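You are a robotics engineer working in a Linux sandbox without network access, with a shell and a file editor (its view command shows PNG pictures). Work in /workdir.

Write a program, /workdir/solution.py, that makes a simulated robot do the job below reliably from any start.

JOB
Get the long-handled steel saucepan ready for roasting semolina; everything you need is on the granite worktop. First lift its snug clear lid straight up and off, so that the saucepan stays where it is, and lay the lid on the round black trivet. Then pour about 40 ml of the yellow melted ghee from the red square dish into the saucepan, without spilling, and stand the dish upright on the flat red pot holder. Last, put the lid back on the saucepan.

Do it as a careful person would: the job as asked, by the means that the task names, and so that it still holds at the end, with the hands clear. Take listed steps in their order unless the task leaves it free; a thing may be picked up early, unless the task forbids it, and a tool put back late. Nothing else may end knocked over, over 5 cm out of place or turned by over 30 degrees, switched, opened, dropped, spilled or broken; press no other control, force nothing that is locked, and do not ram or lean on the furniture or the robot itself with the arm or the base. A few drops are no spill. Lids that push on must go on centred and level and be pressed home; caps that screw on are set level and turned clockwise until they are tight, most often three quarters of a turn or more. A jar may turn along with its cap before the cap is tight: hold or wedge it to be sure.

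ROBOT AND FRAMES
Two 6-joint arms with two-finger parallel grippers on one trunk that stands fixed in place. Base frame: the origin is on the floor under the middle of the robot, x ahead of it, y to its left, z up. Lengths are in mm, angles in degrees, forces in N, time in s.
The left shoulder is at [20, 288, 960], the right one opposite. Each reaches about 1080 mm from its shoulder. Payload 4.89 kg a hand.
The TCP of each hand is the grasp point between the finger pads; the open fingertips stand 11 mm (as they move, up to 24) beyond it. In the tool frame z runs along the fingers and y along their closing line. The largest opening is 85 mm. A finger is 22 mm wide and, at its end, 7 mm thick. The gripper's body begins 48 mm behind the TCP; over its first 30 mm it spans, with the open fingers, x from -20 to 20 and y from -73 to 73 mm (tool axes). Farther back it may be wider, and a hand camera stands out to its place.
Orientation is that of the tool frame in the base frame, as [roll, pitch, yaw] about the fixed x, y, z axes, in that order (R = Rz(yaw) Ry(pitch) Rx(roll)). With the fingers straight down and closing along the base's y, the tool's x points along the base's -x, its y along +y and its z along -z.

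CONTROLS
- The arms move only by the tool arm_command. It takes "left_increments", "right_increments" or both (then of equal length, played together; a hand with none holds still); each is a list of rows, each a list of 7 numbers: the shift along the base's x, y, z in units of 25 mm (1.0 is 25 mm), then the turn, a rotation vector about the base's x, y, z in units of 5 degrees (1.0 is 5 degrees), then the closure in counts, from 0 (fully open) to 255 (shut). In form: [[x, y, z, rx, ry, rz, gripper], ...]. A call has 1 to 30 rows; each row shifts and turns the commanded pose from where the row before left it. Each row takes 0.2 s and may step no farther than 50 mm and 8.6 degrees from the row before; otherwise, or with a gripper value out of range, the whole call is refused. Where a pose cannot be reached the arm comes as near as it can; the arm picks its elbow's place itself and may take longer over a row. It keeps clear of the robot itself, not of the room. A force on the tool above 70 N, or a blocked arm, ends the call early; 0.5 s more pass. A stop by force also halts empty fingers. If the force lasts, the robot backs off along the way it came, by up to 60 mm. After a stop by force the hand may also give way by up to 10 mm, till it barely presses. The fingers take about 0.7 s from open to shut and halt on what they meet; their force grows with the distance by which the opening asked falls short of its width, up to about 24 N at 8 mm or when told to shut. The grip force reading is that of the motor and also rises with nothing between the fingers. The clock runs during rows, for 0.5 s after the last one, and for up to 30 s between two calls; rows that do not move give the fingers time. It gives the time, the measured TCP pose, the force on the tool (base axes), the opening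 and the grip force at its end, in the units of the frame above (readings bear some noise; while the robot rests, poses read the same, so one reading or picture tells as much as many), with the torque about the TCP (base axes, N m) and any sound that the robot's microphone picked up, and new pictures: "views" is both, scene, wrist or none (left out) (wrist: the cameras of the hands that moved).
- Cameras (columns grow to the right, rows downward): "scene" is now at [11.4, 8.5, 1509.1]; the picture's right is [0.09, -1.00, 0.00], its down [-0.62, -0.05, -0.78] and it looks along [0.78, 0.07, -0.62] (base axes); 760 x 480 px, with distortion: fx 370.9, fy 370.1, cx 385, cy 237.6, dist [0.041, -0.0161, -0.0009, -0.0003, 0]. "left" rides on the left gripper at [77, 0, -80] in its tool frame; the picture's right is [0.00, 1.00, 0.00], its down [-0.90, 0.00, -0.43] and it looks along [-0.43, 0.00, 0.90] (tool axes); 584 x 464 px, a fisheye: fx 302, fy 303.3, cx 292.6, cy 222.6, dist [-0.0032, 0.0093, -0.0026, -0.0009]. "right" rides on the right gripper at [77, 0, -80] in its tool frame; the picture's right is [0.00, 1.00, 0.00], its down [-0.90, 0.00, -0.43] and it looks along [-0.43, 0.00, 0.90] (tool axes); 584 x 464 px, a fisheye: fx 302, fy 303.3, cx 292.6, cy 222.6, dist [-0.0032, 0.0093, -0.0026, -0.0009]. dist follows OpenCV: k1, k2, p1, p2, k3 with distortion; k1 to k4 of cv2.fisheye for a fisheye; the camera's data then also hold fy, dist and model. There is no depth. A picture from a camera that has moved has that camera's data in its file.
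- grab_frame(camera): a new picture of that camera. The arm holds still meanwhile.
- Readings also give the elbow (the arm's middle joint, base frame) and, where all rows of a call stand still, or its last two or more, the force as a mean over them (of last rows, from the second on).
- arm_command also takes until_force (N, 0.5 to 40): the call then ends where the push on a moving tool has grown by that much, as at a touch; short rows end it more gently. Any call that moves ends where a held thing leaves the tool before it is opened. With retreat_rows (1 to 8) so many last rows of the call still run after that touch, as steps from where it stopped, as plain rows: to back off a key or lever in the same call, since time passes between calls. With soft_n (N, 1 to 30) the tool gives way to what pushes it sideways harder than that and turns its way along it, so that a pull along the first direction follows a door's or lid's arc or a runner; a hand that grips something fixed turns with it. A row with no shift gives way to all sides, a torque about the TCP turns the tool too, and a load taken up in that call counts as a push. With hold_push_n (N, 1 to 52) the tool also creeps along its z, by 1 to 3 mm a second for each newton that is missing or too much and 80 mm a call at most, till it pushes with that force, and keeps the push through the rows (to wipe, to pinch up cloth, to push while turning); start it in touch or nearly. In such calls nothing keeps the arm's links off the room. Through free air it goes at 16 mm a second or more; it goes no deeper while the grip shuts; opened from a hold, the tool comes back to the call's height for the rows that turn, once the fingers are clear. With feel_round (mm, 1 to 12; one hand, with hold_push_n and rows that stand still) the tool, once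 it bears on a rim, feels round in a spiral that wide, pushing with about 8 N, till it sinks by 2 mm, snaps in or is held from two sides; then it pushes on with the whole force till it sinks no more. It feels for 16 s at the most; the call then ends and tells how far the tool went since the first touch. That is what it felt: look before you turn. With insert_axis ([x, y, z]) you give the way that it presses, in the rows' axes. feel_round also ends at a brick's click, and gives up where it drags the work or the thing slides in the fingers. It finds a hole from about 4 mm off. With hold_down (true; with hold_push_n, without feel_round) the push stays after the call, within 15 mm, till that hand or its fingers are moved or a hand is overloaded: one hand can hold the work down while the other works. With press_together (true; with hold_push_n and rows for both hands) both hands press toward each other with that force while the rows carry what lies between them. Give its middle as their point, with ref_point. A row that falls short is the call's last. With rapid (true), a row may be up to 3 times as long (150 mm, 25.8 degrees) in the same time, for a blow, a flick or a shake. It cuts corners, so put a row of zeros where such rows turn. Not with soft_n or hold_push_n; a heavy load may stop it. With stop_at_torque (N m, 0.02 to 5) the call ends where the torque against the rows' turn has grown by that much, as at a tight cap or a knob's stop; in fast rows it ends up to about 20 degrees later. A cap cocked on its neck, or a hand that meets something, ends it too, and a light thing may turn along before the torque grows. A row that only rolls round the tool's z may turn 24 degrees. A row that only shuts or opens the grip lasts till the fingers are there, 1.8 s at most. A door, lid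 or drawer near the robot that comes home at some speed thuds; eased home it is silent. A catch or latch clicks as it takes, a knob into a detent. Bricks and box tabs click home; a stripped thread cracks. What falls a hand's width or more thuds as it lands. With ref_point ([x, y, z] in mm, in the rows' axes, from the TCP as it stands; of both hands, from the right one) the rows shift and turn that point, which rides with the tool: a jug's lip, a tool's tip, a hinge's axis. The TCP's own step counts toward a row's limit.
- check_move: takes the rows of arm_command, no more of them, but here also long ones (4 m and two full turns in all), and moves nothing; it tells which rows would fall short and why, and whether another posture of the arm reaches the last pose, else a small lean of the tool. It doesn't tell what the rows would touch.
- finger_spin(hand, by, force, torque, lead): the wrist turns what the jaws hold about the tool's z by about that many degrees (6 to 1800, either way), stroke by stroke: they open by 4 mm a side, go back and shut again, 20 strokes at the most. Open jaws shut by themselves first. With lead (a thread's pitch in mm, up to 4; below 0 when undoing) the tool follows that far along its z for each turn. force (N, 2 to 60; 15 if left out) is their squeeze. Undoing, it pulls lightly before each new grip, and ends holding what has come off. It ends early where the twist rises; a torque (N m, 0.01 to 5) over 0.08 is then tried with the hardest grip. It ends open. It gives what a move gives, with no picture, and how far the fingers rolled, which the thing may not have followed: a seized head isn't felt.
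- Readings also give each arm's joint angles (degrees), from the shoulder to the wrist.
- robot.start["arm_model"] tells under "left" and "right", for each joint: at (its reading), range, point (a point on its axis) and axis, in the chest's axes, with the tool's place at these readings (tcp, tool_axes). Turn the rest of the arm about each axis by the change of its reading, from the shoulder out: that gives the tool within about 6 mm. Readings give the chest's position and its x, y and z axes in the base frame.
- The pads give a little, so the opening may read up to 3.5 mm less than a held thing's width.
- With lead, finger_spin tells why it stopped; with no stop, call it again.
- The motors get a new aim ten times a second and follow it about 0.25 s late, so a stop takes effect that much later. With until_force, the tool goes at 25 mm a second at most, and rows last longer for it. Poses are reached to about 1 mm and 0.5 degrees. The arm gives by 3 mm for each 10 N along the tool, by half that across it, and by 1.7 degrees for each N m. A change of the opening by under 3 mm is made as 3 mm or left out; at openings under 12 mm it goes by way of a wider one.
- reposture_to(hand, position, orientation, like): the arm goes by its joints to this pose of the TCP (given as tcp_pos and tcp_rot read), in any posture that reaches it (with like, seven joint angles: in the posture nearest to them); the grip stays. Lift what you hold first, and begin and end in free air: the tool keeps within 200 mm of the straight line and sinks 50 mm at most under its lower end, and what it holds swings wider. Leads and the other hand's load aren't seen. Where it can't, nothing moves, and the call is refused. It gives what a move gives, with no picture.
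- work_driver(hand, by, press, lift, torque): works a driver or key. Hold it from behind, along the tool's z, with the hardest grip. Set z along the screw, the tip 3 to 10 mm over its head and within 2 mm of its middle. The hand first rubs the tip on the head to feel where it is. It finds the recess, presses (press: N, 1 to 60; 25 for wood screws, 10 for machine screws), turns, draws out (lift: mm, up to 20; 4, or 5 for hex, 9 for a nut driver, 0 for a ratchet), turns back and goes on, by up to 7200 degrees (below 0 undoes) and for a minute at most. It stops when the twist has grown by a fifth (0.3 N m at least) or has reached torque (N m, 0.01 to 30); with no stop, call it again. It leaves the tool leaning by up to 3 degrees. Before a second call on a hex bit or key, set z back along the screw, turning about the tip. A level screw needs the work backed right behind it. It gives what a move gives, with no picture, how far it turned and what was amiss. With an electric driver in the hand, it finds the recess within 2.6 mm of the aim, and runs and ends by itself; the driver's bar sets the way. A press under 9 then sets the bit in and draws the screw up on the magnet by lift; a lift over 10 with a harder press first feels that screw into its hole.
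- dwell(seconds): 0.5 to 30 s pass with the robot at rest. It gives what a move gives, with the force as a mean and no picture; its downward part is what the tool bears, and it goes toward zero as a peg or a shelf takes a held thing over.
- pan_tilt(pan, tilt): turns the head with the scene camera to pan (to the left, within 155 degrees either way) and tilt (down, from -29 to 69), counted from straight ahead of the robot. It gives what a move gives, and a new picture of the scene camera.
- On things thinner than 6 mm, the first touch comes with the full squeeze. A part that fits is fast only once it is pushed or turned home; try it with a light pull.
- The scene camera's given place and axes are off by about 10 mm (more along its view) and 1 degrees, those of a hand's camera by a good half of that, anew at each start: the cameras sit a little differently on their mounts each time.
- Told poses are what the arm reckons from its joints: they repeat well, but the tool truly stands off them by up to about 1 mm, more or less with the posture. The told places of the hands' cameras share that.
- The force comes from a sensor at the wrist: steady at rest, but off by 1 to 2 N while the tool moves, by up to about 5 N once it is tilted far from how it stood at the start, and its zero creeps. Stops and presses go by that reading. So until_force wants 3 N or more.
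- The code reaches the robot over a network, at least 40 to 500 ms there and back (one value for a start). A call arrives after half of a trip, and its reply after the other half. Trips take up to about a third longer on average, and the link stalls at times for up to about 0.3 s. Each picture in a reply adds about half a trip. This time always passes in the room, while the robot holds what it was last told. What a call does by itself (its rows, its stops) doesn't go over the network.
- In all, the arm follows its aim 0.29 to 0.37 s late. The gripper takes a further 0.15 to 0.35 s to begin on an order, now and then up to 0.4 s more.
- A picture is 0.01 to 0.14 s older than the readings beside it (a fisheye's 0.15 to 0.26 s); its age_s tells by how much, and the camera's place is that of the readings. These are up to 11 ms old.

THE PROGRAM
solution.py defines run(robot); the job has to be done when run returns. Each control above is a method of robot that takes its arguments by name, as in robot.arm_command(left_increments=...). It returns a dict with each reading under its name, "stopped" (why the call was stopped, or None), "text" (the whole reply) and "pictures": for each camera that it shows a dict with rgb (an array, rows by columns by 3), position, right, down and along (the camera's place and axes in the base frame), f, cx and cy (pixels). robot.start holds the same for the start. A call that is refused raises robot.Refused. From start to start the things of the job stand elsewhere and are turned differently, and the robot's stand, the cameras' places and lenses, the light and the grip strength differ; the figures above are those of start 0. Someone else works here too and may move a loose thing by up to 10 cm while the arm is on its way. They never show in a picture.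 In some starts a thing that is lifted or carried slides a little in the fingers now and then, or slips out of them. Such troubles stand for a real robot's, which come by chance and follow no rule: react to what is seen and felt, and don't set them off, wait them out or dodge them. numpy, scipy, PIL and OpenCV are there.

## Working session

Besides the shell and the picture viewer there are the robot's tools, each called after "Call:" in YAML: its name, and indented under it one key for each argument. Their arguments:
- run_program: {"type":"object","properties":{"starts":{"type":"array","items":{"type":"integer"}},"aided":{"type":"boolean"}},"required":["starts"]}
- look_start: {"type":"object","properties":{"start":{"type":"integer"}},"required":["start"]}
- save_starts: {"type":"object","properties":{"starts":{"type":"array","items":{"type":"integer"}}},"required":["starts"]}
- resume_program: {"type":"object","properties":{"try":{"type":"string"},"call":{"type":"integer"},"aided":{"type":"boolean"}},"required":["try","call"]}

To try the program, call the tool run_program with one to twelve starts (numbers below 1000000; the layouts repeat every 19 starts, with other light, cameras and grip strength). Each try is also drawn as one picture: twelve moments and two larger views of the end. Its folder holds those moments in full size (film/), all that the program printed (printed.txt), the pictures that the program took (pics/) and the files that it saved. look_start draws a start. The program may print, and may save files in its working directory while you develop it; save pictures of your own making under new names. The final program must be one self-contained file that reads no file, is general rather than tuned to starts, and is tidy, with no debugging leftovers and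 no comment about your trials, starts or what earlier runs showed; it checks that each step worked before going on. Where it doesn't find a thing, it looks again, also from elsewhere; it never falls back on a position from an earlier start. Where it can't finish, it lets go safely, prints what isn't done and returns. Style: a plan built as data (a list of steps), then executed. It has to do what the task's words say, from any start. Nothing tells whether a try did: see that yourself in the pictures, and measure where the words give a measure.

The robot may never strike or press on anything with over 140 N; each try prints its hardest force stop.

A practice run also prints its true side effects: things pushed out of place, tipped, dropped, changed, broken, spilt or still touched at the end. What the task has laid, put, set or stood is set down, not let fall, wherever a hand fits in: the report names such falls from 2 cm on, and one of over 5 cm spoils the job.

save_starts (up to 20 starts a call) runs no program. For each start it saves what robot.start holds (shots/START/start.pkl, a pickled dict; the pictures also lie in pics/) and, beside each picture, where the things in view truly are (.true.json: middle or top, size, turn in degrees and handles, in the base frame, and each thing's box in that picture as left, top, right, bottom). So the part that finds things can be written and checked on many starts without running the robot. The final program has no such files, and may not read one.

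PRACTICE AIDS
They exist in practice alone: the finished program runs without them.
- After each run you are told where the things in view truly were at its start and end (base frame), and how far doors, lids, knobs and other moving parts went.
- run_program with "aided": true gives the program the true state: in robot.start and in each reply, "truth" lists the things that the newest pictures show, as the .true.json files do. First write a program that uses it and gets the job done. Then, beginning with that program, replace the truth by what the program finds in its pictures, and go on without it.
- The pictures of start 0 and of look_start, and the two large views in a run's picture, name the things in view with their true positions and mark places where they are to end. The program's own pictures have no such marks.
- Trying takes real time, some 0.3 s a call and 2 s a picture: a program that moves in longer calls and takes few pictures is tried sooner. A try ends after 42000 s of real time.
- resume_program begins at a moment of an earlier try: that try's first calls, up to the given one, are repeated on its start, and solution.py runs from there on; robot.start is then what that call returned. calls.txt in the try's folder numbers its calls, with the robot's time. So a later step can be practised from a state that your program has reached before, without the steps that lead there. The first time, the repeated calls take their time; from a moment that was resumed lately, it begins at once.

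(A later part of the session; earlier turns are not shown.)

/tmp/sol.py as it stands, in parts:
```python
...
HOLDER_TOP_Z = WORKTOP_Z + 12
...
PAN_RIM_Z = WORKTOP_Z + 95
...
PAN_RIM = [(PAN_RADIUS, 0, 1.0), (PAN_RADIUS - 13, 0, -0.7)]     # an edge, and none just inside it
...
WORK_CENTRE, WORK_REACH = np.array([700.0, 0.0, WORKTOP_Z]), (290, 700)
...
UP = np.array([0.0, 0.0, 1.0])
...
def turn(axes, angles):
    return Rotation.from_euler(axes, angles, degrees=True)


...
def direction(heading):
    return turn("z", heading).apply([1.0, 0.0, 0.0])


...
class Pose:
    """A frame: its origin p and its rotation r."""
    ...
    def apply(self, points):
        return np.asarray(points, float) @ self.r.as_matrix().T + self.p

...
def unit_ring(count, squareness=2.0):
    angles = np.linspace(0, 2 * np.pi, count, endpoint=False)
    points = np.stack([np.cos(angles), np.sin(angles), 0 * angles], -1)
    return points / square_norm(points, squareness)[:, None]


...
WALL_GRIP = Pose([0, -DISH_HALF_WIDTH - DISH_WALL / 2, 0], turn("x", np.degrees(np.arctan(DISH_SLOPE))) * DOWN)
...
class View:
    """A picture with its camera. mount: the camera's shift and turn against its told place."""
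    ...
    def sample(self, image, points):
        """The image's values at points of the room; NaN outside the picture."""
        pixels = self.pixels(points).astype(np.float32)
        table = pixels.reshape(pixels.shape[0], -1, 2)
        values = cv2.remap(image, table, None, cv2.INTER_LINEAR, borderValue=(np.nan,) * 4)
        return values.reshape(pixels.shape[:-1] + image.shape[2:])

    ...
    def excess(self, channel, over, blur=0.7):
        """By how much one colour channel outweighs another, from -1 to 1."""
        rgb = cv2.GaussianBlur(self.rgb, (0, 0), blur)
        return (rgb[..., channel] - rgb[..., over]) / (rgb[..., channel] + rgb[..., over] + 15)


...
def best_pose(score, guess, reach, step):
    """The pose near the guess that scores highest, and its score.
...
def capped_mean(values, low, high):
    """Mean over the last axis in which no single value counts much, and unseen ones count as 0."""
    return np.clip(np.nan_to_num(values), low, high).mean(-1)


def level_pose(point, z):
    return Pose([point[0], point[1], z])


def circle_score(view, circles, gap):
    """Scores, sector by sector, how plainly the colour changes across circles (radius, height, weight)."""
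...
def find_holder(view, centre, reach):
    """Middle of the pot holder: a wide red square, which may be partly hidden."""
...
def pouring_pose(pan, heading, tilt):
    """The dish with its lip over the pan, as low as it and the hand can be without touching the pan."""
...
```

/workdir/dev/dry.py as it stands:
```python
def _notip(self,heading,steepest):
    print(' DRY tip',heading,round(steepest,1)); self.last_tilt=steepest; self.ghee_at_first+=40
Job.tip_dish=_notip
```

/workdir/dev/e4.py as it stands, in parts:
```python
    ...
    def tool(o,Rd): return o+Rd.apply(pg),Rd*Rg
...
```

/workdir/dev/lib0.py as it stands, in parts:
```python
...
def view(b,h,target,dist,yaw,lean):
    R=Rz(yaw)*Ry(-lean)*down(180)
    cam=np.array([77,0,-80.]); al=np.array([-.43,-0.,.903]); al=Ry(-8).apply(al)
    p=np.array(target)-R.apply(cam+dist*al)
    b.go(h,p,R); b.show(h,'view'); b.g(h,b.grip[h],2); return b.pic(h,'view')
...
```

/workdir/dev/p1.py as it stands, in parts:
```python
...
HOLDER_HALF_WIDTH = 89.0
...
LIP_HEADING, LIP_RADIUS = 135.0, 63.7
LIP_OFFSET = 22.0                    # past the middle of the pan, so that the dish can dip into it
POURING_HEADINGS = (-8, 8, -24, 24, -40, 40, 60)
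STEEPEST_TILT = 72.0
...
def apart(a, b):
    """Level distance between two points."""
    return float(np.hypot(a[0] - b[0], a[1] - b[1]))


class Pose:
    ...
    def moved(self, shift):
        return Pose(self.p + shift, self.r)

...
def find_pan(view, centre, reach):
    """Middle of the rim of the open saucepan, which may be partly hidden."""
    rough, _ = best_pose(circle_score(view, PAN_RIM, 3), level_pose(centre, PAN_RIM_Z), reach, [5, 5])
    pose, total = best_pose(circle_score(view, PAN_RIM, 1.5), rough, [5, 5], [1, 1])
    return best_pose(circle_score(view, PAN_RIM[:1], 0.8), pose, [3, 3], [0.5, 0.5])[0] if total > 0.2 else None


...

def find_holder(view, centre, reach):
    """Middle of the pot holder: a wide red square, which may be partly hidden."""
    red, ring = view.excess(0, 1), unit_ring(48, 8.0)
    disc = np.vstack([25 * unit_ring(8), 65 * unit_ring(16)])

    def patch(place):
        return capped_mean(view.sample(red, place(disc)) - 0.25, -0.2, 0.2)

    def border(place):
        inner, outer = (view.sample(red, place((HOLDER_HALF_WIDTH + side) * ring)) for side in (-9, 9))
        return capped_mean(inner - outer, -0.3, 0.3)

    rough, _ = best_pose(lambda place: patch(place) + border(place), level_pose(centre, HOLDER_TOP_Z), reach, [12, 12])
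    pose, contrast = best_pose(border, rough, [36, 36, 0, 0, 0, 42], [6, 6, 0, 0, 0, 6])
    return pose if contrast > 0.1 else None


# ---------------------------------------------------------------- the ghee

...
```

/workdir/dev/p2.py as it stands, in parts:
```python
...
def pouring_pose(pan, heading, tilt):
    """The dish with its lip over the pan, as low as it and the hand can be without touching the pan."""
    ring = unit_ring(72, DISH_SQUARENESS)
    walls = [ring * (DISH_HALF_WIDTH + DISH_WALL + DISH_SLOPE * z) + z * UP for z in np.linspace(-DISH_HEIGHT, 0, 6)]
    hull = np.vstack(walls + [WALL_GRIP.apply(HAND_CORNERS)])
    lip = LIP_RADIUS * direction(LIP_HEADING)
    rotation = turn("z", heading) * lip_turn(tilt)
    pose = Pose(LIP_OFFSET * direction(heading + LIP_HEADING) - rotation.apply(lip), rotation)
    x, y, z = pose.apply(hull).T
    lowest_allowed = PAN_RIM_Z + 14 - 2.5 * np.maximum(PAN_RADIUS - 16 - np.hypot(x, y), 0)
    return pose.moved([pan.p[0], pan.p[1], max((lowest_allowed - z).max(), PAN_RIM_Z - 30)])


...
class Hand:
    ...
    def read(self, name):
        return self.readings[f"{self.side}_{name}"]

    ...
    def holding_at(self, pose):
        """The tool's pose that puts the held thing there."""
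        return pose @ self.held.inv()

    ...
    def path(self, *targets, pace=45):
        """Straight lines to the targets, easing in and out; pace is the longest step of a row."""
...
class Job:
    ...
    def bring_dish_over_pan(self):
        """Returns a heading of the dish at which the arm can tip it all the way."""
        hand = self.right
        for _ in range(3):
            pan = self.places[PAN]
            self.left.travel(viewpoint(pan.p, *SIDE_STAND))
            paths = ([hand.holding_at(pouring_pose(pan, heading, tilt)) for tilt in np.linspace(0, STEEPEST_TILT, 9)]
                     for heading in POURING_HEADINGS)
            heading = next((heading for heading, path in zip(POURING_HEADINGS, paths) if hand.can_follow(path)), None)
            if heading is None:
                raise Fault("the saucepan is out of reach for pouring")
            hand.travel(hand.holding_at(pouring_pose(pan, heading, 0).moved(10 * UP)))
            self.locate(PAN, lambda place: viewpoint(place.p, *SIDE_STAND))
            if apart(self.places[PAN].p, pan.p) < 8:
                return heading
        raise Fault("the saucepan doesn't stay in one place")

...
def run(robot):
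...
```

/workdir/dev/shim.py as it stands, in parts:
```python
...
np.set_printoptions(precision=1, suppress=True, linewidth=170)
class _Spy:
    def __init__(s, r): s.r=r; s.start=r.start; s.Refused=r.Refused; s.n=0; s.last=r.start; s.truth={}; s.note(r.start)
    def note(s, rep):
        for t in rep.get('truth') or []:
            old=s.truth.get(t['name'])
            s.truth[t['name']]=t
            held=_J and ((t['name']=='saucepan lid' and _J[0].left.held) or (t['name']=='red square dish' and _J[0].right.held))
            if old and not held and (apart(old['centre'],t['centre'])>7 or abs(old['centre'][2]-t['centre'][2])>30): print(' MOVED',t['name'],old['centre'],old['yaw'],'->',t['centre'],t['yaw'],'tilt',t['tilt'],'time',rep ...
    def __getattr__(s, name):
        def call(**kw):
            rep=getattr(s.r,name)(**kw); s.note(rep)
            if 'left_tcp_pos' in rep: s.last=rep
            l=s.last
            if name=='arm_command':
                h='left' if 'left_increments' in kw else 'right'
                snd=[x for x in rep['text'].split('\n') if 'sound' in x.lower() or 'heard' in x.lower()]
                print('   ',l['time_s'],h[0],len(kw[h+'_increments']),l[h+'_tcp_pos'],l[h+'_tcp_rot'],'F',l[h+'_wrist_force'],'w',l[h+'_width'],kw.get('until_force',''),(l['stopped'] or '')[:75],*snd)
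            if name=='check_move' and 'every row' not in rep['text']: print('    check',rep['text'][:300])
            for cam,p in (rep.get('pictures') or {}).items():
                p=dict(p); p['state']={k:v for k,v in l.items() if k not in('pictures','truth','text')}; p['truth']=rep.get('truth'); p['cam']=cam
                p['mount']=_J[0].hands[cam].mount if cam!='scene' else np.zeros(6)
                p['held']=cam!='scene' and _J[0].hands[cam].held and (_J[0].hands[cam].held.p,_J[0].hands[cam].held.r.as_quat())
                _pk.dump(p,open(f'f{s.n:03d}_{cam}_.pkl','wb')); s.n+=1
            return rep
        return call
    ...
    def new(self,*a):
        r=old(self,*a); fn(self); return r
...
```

```bash
cd /workdir; grep -n -B7 -A2 'out of reach' runs/011_start1/printed.txt | cut -c1-420; cat > dev/data.py <<'E'
import pickle,glob,json,numpy as np
np.set_printoptions(suppress=True,linewidth=170,precision=1)
def load(run,i):
    if isinstance(run,str) and '.' in run: a,b=run.split('.'); r=f'/workdir/runs/{int(a):03d}_start{b}'
    else: r=glob.glob(f'/workdir/runs/{int(run):03d}_*')[0]
    p=pickle.load(open(glob.glob(f'{r}/f{i:03d}_*.pkl')[0],'rb'))
    return list(p['pictures'].values())[0] if 'pictures' in p else p
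def shot(s):
    d=pickle.load(open(f'/workdir/shots/{s}/start.pkl','rb')); th={}
    for c in ['left','right','scene']:
        for t in json.load(open(f'/workdir/shots/{s}/pics/000_{c}.true.json'))['things']: th[t['name']]=t
    return d,th
def finds(name,runs='0[1-9][1-9]'):
    import re,os
    for d in sorted(glob.glob(f'/workdir/runs/{runs}_*')):
        f=d+'/log.txt' if os.path.exists(d+'/log.txt') else d+'/printed.txt'
        key=f"{int(d.split('/')[-1][:3])}.{d.split('start')[1]}"
        for l in open(f):
            m=re.match(rf' {name} pic (\d+)',l)
            if m: yield key,int(m.group(1))
def tr(p,n): return next((t for t in p['truth'] or [] if t['name']==n),None)
E
cat > dev/pm.py <<'E'
import sys,glob,pickle
sys.path.insert(0,'/workdir/dev')
from data import load
from PIL import Image, ImageDraw
# pm.py out cols scale run.start:idx ...
ims=[Image.fromarray(load(a.split(':')[0],int(a.split(':')[1]))['rgb']) for a in sys.argv[4:]]
cols=int(sys.argv[2]);scale=float(sys.argv[3])
w=min(i.size[0] for i in ims);h=min(i.size[1] for i in ims)
M=Image.new('RGB',(w*cols,h*((len(ims)+cols-1)//cols)))
for k,i in enumerate(ims):
    if i.size[0]!=w: i=i.resize((w,int(i.size[1]*w/i.size[0])))
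    ImageDraw.Draw(i).text((40,4),sys.argv[4+k],fill=(0,255,0)); M.paste(i,(w*(k%cols),h*(k//cols)))
if scale!=1: M=M.resize((int(M.size[0]*scale),int(M.size[1]*scale)),Image.LANCZOS)
M.save(sys.argv[1])
E
python dev/pm.py /tmp/m.png 3 0.85 11.2:28 11.2:30 11.4:28 11.9:28 11.9:35 11.8:36; python -c "
import sys; sys.path.insert(0,'dev')
from data import *
print(tr(load('11.2',28),'pot holder'))"
```

```text
57-    103.7 r 1 [660.9, -346.7, 950.7] [169.1, 0.0, -167.3] F [-0.4, 0.1, 0.4] w 4.0  
58-    106.0 r 8 [660.7, -345.8, 961.2] [169.1, 0.0, -167.4] F [-0.2, 0.2, -3.4] w 4.0  
59- held right pic 24 [-1.3  0.1  2.2] [ 0.1 -0.2 -0. ] tilt 0.2 err [-0.9 -0.2  1. ] 0.23
60-    108.6 r 8 [660.0, -345.9, 1083.0] [169.1, 0.0, -167.4] F [-0.5, -0.4, -3.4] w 4.0  
61-    112.2 l 14 [558.0, 566.8, 1272.7] [-179.8, 34.8, 108.1] F [-0.5, -0.8, 0.5] w 85.3  
62-    check right hand would fall short: row 7, 8, 9 (row 7: joint 3 at its end (1 is at the shoulder); short by 7.0 mm and 5.0 degrees; no clear posture reaches the last pose from here; it does with the tool turned by [21.0, 8.0, 20.0] degrees about the base axes)
63-    116.3 r 15 [696.4, 177.6, 1080.4] [169.0, -0.2, -171.6] F [-0.7, 0.6, -3.3] w 4.0  
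64:pour 40 ml of ghee into the saucepan: the right hand stopped short: out of reach
65-    117.3 l 1 [558.3, 567.2, 1271.2] [-179.6, 34.8, 108.2] F [-0.6, -1.4, 1.2] w 85.3  
66-    check right hand would fall short: row 7, 8, 9 (row 7: joint 3 at its end (1 is at the shoulder); short by 7.0 mm and 5.0 degrees; no clear posture reaches the last pose from here; it does with the tool turned by [21.0, 8.0, 20.0] degrees about the base axes)
--
72- GHEE 77.8 first None tilt None
73- DRY tip 8 56.6
74-    123.2 r 2 [697.0, 188.6, 1068.3] [168.8, 0.0, -172.1] F [-0.3, 0.2, -2.7] w 4.0  
75- held right pic 27 [-1.   1.5 -3.9] [ 0.5 -0.1 -0.1] tilt 0.7 err [-0.4  0.8  0.3] 0.24
76- GHEE 77.6 first 117.75457337048816 tilt 56.64441432047477
77-STEP stand the dish on the pot holder 123.2
78-    124.4 r 21 [697.0, 188.6, 1068.3] [168.8, 0.0, -172.1] F [-0.3, 0.1, -2.8] w 4.0  
79:stand the dish on the pot holder: the right hand stopped short: out of reach
80-    125.5 r 21 [695.5, 187.4, 1074.5] [168.6, 0.6, -172.1] F [-0.6, 0.3, -3.5] w 4.0  
81:stand the dish on the pot holder: the right hand stopped short: out of reach
82-    130.3 r 20 [787.8, -480.4, 1091.2] [169.6, -0.1, -179.8] F [-0.5, 1.0, -3.4] w 4.0  
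83- find pot holder pic 30 (array([ 760.3, -505.7,  912. ]), 11.6, 0.0) err [ -3.7 -12.7] [0.47, 0.29] cpu 0.04
{'name': 'pot holder', 'centre': [684.0, -488.0, 906.0], 'size': [182.0, 201.0, 12.0], 'yaw': 25.0, 'tilt': 0, 'foot_top_z': [900.0, 912.0]}
```

View /tmp/m.png

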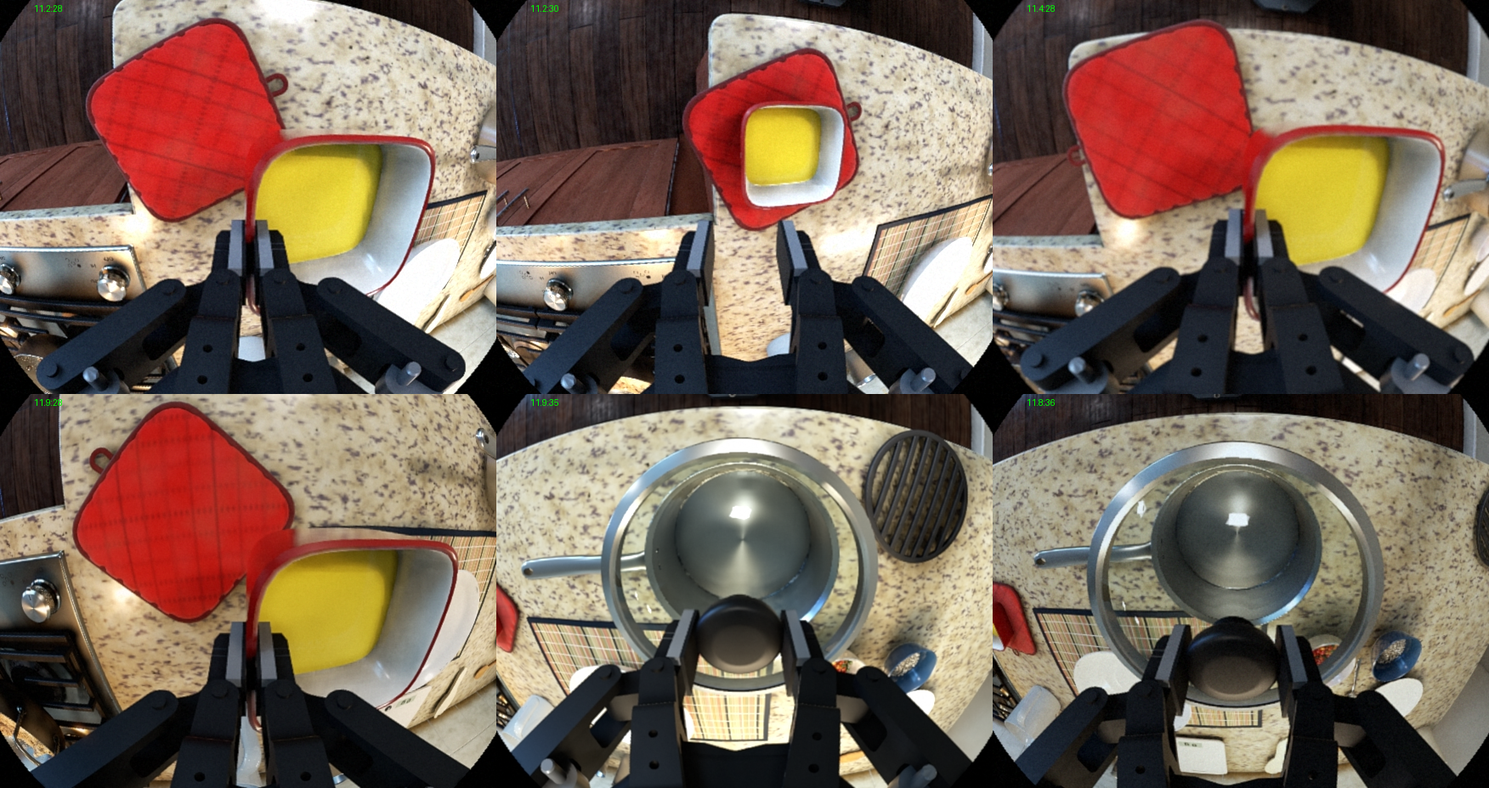

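```bash
cd /workdir; sed -n 48,66p runs/011_start1/calls.txt | cut -c1-260; python - <<'E'
import sys; sys.path.insert(0,'dev')
from data import *
for i in (24,25,26,27,28,29,30):
    p=load('11.1',i); s=p['state']; print(i,p['cam'],s['time_s'],s['right_tcp_pos'],s['right_joint angles'],s['right_elbow'],s['left_elbow'])
d,_=shot(0); 
for j in d['arm_model']['right']['joints']: print(j)
E
```

```text
48 112.5 s check_move
49 116.3 s arm_command
50 117.3 s arm_command
51 117.5 s check_move
52 117.6 s check_move
53 118.8 s arm_command
54 120.1 s arm_command
55 121.7 s arm_command
56 123.2 s arm_command
57 124.4 s arm_command
58 125.5 s arm_command
59 130.3 s arm_command
60 133.4 s arm_command
61 134.6 s arm_command
62 136.4 s arm_command
63 138.0 s arm_command
64 139.8 s arm_command
65 141.8 s arm_command
66 145.9 s arm_command
24 right 106.0 [660.7, -345.8, 961.2] [-9.9, 18.8, 0.0, 94.6, 109.2, 80.0, -22.9] [196.2, -437.0, 1362.0] [224.9, 484.1, 1346.1]
25 left 120.1 [697.0, 188.6, 1068.3] [32.1, 64.4, 0.0, 2.4, 71.5, 79.8, 24.6] [381.1, -209.9, 1143.0] [99.1, 451.1, 1382.0]
26 right 121.7 [697.0, 188.6, 1068.3] [32.1, 64.4, 0.0, 2.4, 71.5, 79.8, 24.6] [381.1, -209.9, 1143.0] [99.1, 451.1, 1382.0]
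27 right 123.2 [697.0, 188.6, 1068.3] [32.1, 64.4, 0.0, 2.4, 71.5, 79.8, 24.6] [381.1, -209.9, 1143.0] [99.1, 451.1, 1382.0]
28 right 124.4 [697.0, 188.6, 1068.3] [32.1, 64.4, 0.0, 2.4, 71.5, 79.8, 24.6] [381.1, -209.9, 1143.0] [99.1, 451.1, 1382.0]
29 right 125.5 [695.5, 187.4, 1074.5] [32.1, 61.7, 0.0, 7.1, 74.1, 79.9, 24.6] [373.0, -214.9, 1161.0] [99.1, 451.1, 1382.0]
30 right 130.3 [787.8, -480.4, 1091.2] [-18.6, 33.1, 0.0, 54.0, 83.6, 80.2, -19.1] [281.8, -488.0, 1316.0] [99.1, 451.1, 1382.0]Traceback (most recent call last):
  File "<stdin>", line 6, in <module>
KeyError: 'joints'
```

```bash
cd /workdir; cat dev/p1.py dev/p2.py > /tmp/sol.py; python - <<'E'
import sys; sys.path.insert(0,'dev'); sys.path.insert(0,'/tmp')
from data import *
from sol import *
d,_=shot(0); print(d['arm_model']['right'])
print(sorted((round(apart(shot(s)[1]['saucepan lid']['centre'],[20,-288])),s) for s in range(19))[::-1])
E
```

```text
{'at': [17.17, -4.98, 0.0, 82.43, 77.52, 90.03, 17.23], 'range': [[-170.0, 170.0], [-95.0, 112.0], [0.0, 0.0], [2.0, 164.0], [-66.0, 273.0], [-170.0, 170.0], [-175.0, 175.0]], 'point': [[60.0, -420.0, 0.0], [19.3, -288.2, 0.0], [19.3, -288.2, 0.0], [22.7, -424.2, 423.4], [388.3, -311.2, 508.5], [350.8, -189.9, 508.5], [446.5, -160.4, 408.7]], 'axis': [[0.0, 0.0, 1.0], [-0.2952, 0.9554, 0.0], [0.0, 0.0, 0.0], [-0.2952, 0.9554, 0.0], [0.2952, -0.9554, 0.0], [-0.9554, -0.2952, -0.0012], [0.0013, -0.0002, -1.0]], 'slides': [False, False, False, False, False, False, False], 'tcp': [446.7, -160.4, 266.6], 'tool_axes': [[-1.0, 0.0011, -0.0013], [0.0011, 1.0, -0.0002], [0.0013, -0.0002, -1.0]]}
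[(844, 1), (797, 17), (783, 18), (783, 2), (775, 12), (767, 4), (759, 15), (740, 11), (740, 8), (740, 0), (733, 6), (718, 14), (715, 9), (710, 16), (704, 3), (698, 13), (698, 7), (662, 5), (637, 10)]
```

```bash
cd /workdir; cat > t10.py <<'E'
import sys; sys.path.insert(0,'dev'); sys.path.insert(0,'/tmp')
from data import *
from sol import *
def stretch(tool):
    z=tool.r.apply(UP); p=tool.p-242*z-[60,-420,960]
    phi=np.arctan2(p[1],p[0])-np.arcsin(133.9/np.hypot(*p[:2])); n=np.array([-np.sin(phi),np.cos(phi),0])
    a=np.cross(z,n); a/=np.linalg.norm(a)   # forward when the tool points down
    q=p-100*a; q-=n*(q@n); return np.linalg.norm(q)
print(stretch(Pose([697.0, 188.6, 1068.3],turn('xyz',[168.8, 0.0, -172.1]))))
np.set_printoptions(precision=0,linewidth=200)
for pan in ([657,266],[700,100],[650,100],[600,0]):
  print(pan)
  for h in (-60,-40,-24,-8,8,24,40,60):
    print(h,np.array([stretch(pouring_pose(Pose([*pan,995]),h,t)@WALL_GRIP) for t in (0,10,20,30,40,50,60,66,72)]))
E
python t10.py
```

```text
817.129812216306
[657, 266]
-60 [ 742.  786.  832.  878.  924.  969. 1012. 1036. 1061.]
-40 [745. 778. 813. 848. 882. 917. 953. 974. 997.]
-24 [760. 781. 803. 825. 847. 869. 893. 908. 927.]
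-8 [785. 792. 800. 807. 814. 821. 828. 833. 841.]
8 [816. 810. 803. 796. 788. 780. 773. 768. 766.]
24 [850. 832. 812. 792. 771. 751. 734. 725. 721.]
40 [886. 857. 826. 794. 762. 733. 707. 694. 687.]
60 [928. 889. 848. 806. 763. 723. 688. 669. 655.]
[700, 100]
-60 [665. 704. 745. 786. 826. 866. 906. 928. 952.]
-40 [677. 703. 729. 756. 782. 810. 839. 856. 877.]
-24 [698. 710. 723. 736. 748. 760. 774. 783. 797.]
-8 [726. 725. 723. 721. 718. 715. 713. 710. 711.]
8 [760. 745. 730. 714. 697. 681. 667. 659. 654.]
24 [795. 769. 742. 714. 685. 658. 635. 623. 617.]
40 [830. 795. 758. 720. 682. 645. 613. 596. 585.]
60 [868. 826. 781. 735. 688. 643. 603. 580. 563.]
[650, 100]
-60 [630. 671. 713. 755. 797. 837. 877. 899. 923.]
-40 [641. 668. 696. 725. 753. 782. 812. 830. 851.]
-24 [660. 675. 689. 704. 718. 733. 749. 759. 775.]
-8 [688. 688. 689. 689. 687. 686. 686. 685. 687.]
8 [721. 708. 694. 680. 665. 650. 636. 628. 624.]
24 [756. 731. 705. 679. 651. 625. 602. 591. 585.]
40 [791. 757. 721. 684. 646. 610. 579. 562. 551.]
60 [830. 788. 743. 698. 651. 606. 566. 543. 526.]
[600, 0]
-60 [543. 582. 621. 660. 699. 737. 774. 794. 817.]
-40 [556. 581. 605. 630. 655. 680. 707. 724. 744.]
-24 [578. 588. 599. 610. 620. 630. 643. 651. 665.]
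-8 [607. 603. 599. 595. 590. 585. 580. 577. 577.]
8 [640. 623. 606. 588. 568. 550. 533. 523. 518.]
24 [674. 647. 618. 587. 556. 526. 500. 486. 478.]
40 [707. 671. 633. 593. 553. 513. 478. 458. 445.]
60 [744. 701. 656. 609. 559. 511. 467. 442. 422.]
```

```bash
cd /workdir; cat > t11.py <<'E'
import sys,time; sys.path.insert(0,'dev'); sys.path.insert(0,'/tmp')
from data import *
from sol import *
def pan_true(p):
    t=tr(p,'saucepan'); c=np.array(t['centre'],float)-83*direction(t['yaw']); c[2]=995; return c
S=[]
for k,i in finds('find saucepan'):
    p=load(k,i); S.append((k,i,View(p,p['mount']),pan_true(p),abs(p['state']['left_tcp_rot'][1])>20))
rng=np.random.default_rng(0)
def v1(view,centre):
    rough, _ = best_pose(circle_score(view, PAN_RIM, 3), level_pose(centre, PAN_RIM_Z), [140,140], [5, 5])
    return best_pose(circle_score(view, PAN_RIM[:1], 1), rough, [15, 15], [1, 1])
def v2(view,centre):
    rough, _ = best_pose(circle_score(view, PAN_RIM, 3), level_pose(centre, PAN_RIM_Z), [140,140], [5, 5])
    pose, total = best_pose(circle_score(view, PAN_RIM, 1.5), rough, [15, 15], [1.5, 1.5])
    return best_pose(circle_score(view, PAN_RIM[:1], 0.8), pose, [3, 3], [0.5, 0.5])[0],total
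for k,i,v,c,side in S:
    o=[]
    for f in (v1,v2):
        for _ in range(2):
            p,t=f(v,c+[*rng.uniform(-30,30,2),0]); o.append(f'{(p.p-c)[:2]} {t:.2f}')
    print(k,i,'side' if side else '    ',*o,sep=' | ')
E
python t11.py
```

```text
11.1 | 25 | side | [0.6 0.7] 0.49 | [0.6 0.5] 0.49 | [0.6 0.3] 0.34 | [0.7 0.6] 0.34
11.1 | 36 |      | [ 0.2 -0.1] 0.60 | [ 0.2 -0.2] 0.60 | [ 0.2 -0.2] 0.49 | [ 0.2 -0.2] 0.49
11.1 | 37 |      | [-0.1 -0.5] 0.53 | [-0.2 -0.5] 0.53 | [-0.2 -0.5] 0.40 | [-0.1 -0.5] 0.40
11.2 | 25 | side | [ 0.8 -0.5] 0.47 | [ 0.9 -0.4] 0.47 | [ 0.8 -0.7] 0.35 | [ 0.7 -0.5] 0.35
11.3 | 25 | side | [-0.1  3. ] 0.51 | [-0.2  2.9] 0.51 | [-0.2  3.1] 0.36 | [-0.2  3.1] 0.36
11.3 | 34 |      | [0.2 0.4] 0.59 | [0.2 0.4] 0.59 | [0.2 0.4] 0.45 | [0.2 0.5] 0.45
11.3 | 35 |      | [-0.1  0.5] 0.55 | [-0.1  0.5] 0.55 | [-0.1  0.5] 0.42 | [-0.1  0.5] 0.42
11.4 | 25 | side | [-0.3  3.2] 0.50 | [-0.4  3.3] 0.50 | [-0.2  3.2] 0.36 | [-0.3  3.2] 0.36
11.4 | 41 |      | [0.7 2. ] 0.56 | [0.7 2. ] 0.56 | [0.7 1.9] 0.45 | [0.6 1.9] 0.45
11.4 | 42 |      | [0.2 2. ] 0.55 | [0.1 2. ] 0.55 | [0.4 2. ] 0.44 | [0.3 2. ] 0.44
11.5 | 26 | side | [-1.5  3.5] 0.51 | [-1.5  3.4] 0.51 | [-1.6  3.3] 0.36 | [-1.6  3.3] 0.36
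11.5 | 42 |      | [0.6 0.4] 0.59 | [0.6 0.4] 0.59 | [0.5 0.4] 0.44 | [0.5 0.4] 0.44
11.5 | 43 |      | [0.5 0.4] 0.57 | [0.6 0.4] 0.57 | [0.5 0.4] 0.41 | [0.5 0.3] 0.41
11.6 | 28 | side | [0.7 1.1] 0.49 | [0.7 1.3] 0.49 | [0.7 1.2] 0.35 | [0.7 1.1] 0.35
11.6 | 37 |      | [0.3 0.7] 0.62 | [0.3 0.6] 0.62 | [0.4 0.6] 0.47 | [0.3 0.7] 0.47
11.6 | 38 |      | [0.4 0.5] 0.57 | [0.4 0.6] 0.57 | [0.3 0.5] 0.40 | [0.3 0.5] 0.40
11.8 | 27 | side | [1.4 1. ] 0.51 | [1.3 1.1] 0.51 | [1.3 1. ] 0.34 | [1.2 1.1] 0.35
11.8 | 36 |      | [ 0.5 -0.1] 0.62 | [ 0.5 -0.1] 0.62 | [ 0.5 -0.1] 0.45 | [ 0.4 -0. ] 0.45
11.8 | 37 |      | [-0.  -0.3] 0.58 | [-0.  -0.3] 0.58 | [-0.1 -0.2] 0.41 | [-0.1 -0.2] 0.41
11.9 | 25 | side | [0.7 0.9] 0.49 | [0.6 0.8] 0.49 | [0.7 0.7] 0.35 | [0.6 0.9] 0.35
11.9 | 34 |      | [1.  0.3] 0.55 | [1.  0.3] 0.55 | [0.9 0.3] 0.42 | [0.9 0.2] 0.42
11.9 | 35 |      | [0.8 0.5] 0.53 | [0.7 0.5] 0.53 | [0.8 0.5] 0.39 | [0.8 0.5] 0.39
11.9 | 37 |      | [1.  0.7] 0.53 | [1.1 0.7] 0.53 | [1.  0.7] 0.43 | [1.  0.8] 0.43
11.9 | 38 |      | [0.9 0.7] 0.51 | [0.9 0.6] 0.51 | [0.8 0.7] 0.37 | [0.8 0.7] 0.37
```

```bash
cd /workdir; cat > t12.py <<'E'
import sys,time; sys.path.insert(0,'dev'); sys.path.insert(0,'/tmp')
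from data import *
from sol import *
def true(t): c=np.array(t['centre'],float)-9.5*direction(t['yaw']+90); c[2]=912; return c
S=[]
for k,i in finds('find pot holder'):
    p=load(k,i); S.append((k,i,'held',View(p,p['mount']),true(tr(p,'pot holder')),[140,140]))
for k,i in finds('find dish'):
    p=load(k,i); d=tr(p,'red square dish')
    if d['centre'][2]>932 and p['state']['right_tcp_pos'][2]>1060: S.append((k,i,'under',View(p,p['mount']),true(tr(p,'pot holder')),[140,140]))
for s in range(19):
    d,th=shot(s); S.append((s,0,'scene',View(d['pictures']['scene']),true(th['pot holder']),None))
def new(view, centre, reach):
    red, ring = np.clip((view.excess(0, 1) - LO) / 0.2, 0, 1), unit_ring(48, 8.0)
    disc = np.vstack([45 * unit_ring(8), 72 * unit_ring(24)])
    def border(gap):
        def score(place):
            inner, outer = (view.sample(red, place((HW + side) * ring)) for side in (-gap, gap))
            return capped_mean(inner - outer, -1, 1)
        return score
    rough, _ = best_pose(lambda place: capped_mean(view.sample(red, place(disc)), 0, 1) + border(12)(place), level_pose(centre, HOLDER_TOP_Z), reach, [12, 12])
    return best_pose(border(4), rough, [30, 30, 0, 0, 0, 42], [3, 3, 0, 0, 0, 6])
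rng=np.random.default_rng(0)
for LO,HW in ((0.3,88),(0.4,86)):
  print(LO,HW); E={}
  for k,i,kind,v,c,reach in S:
    a=(c+[*rng.uniform(-30,30,2),0],reach) if reach else (WORK_CENTRE,WORK_REACH)
    p,t=new(v,*a); o=find_holder(v,*a); E.setdefault(kind,[]).append((apart(p.p,c),t,apart(o.p,c) if o else -1))
  for kind,e in E.items():
    e=np.array(e); print(kind,'new',e[:,0].round().astype(int),'\n  score',(e[:,1]*100).astype(int),'\n  old',e[:,2].round().astype(int))
E
python t12.py
```

```text
0.3 88
held new [2 3 6 2 6 3 6 2 4 7 2 2 1 4 2 5 3 3] 
  score [79 86 56 83 60 85 57 84 83 92 69 87 88 75 86 79 82 84] 
  old [ 6  8  9  7  7  5 11  8  9 14  4  2  7 11  6  8  8  7]
under new [4 4 4 5 5 5 5 4 5 3 3 1 4 4 5 3 4 0] 
  score [85 84 82 83 83 79 79 83 94 69 69 82 73 74 82 78 81 77] 
  old [  1 139 139 140  39 141 138 143   1  11  11  10   1   5   4   4   3   8]
scene new [ 9  9  4  6 34 23 29  7 19 18  8 14 24  6 34 20 22 27 15] 
  score [58 68 63 71 80 79 71 63 65 70 78 73 77 60 51 62 78 51 56] 
  old [16  5  3  3 34 20 28  4 19 14  6  9 23 12 41 20 18 27 12]
0.4 86
held new [3 2 6 2 7 2 6 3 4 7 2 4 2 5 2 5 4 2] 
  score [76 81 49 78 52 79 51 77 74 79 58 76 80 73 79 70 77 79] 
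  old [ 6  8  9  6  6  6 11  7  9 13  4  2  5  7  8  7  8  5]
under new [5 5 5 5 5 5 5 5 6 1 2 1 5 5 6 5 5 2] 
  score [66 72 70 72 71 70 70 71 72 57 57 64 66 66 74 68 63 66] 
  old [  1 143 134 142 140 140 139 143   1 112  11  10   1   5   3   4   3   8]
scene new [ 9 10  5  7 34 23 30  6 20 18  9 15 24  6 32 20 22 27 16] 
  score [38 41 47 58 52 57 39 41 45 41 58 56 59 43 32 29 59 21 24] 
  old [16  5  3  3 34 20 28  4 19 14  6  9 23 12 41 20 18 27 12]
```

```bash
cd /workdir; python - <<'E'
p='/workdir/dev/p1.py'; s=open(p).read()
s=s.replace("rough, [5, 5], [1, 1])\n    return best_pose(circle_score(view, PAN_RIM[:1]","rough, [15, 15], [1.5, 1.5])\n    return best_pose(circle_score(view, PAN_RIM[:1]")
a=s.index('def find_holder('); b=s.index('# ---------------------------------------------------------------- the ghee')
s=s[:a]+'''def find_holder(view, centre, reach):
    """Middle of the pot holder: a wide, bright red square, which may be partly hidden."""
    red, ring = np.clip((view.excess(0, 1) - 0.3) / 0.2, 0, 1), unit_ring(48, 8.0)
    disc = np.vstack([45 * unit_ring(8), 72 * unit_ring(24)])

    def border(place, gap=4):
        inner, outer = (view.sample(red, place((HOLDER_HALF_WIDTH + side) * ring)) for side in (-gap, gap))
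        return capped_mean(inner - outer, -1, 1)

    def patch(place):
        return capped_mean(view.sample(red, place(disc)), 0, 1) + border(place, 12)

    rough, _ = best_pose(patch, level_pose(centre, HOLDER_TOP_Z), reach, [12, 12])
    pose, contrast = best_pose(border, rough, [30, 30, 0, 0, 0, 42], [3, 3, 0, 0, 0, 6])
    return pose if contrast > 0.3 else None


'''+s[b:]
s=s.replace("POURING_HEADINGS = (-8, 8, -24, 24, -40, 40, 60)","POURING_HEADINGS = (-8, 0, 8, 16, 24, 32, -16, -24)\nOUTWARD = np.array([0.7, 0.7, 0.0])   # from the right shoulder toward the saucepan")
open(p,'w').write(s)
p='/workdir/dev/p2.py'; s=open(p).read()
s=s.replace('''    pose = Pose(LIP_OFFSET * direction(heading + LIP_HEADING) - rotation.apply(lip), rotation)
''','''    aim = LIP_OFFSET * direction(heading + LIP_HEADING) - 1.5 * max(30 - tilt, 0) * OUTWARD
    pose = Pose(aim - rotation.apply(lip), rotation)
''')
s=s.replace('''            paths = ([hand.holding_at(pouring_pose(pan, heading, tilt)) for tilt in np.linspace(0, STEEPEST_TILT, 9)]
                     for heading in POURING_HEADINGS)
''','''            paths = ([hand.holding_at(pouring_pose(pan, heading, tilt).moved(12 * OUTWARD))
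                      for tilt in np.linspace(0, STEEPEST_TILT, 8)] for heading in POURING_HEADINGS)
''')
s=s.replace("which the arm can tip it all the way.","which the arm can tip it all the way, with some reach to spare.")
open(p,'w').write(s)
p='/workdir/dev/shim.py'; s=open(p).read()
s=s.replace("class _Spy:","""_print=print
def print(*a,**k):
    with open('log.txt','a') as f: _print(*a,file=f)
    if a and str(a[0])[:1] not in ' S': _print(*a)
class _Spy:""")
open(p,'w').write(s)
E
cat dev/p1.py dev/p2.py dev/shim.py dev/dry.py > solution.py; python -c "import solution"
```

```text
(no output)
```

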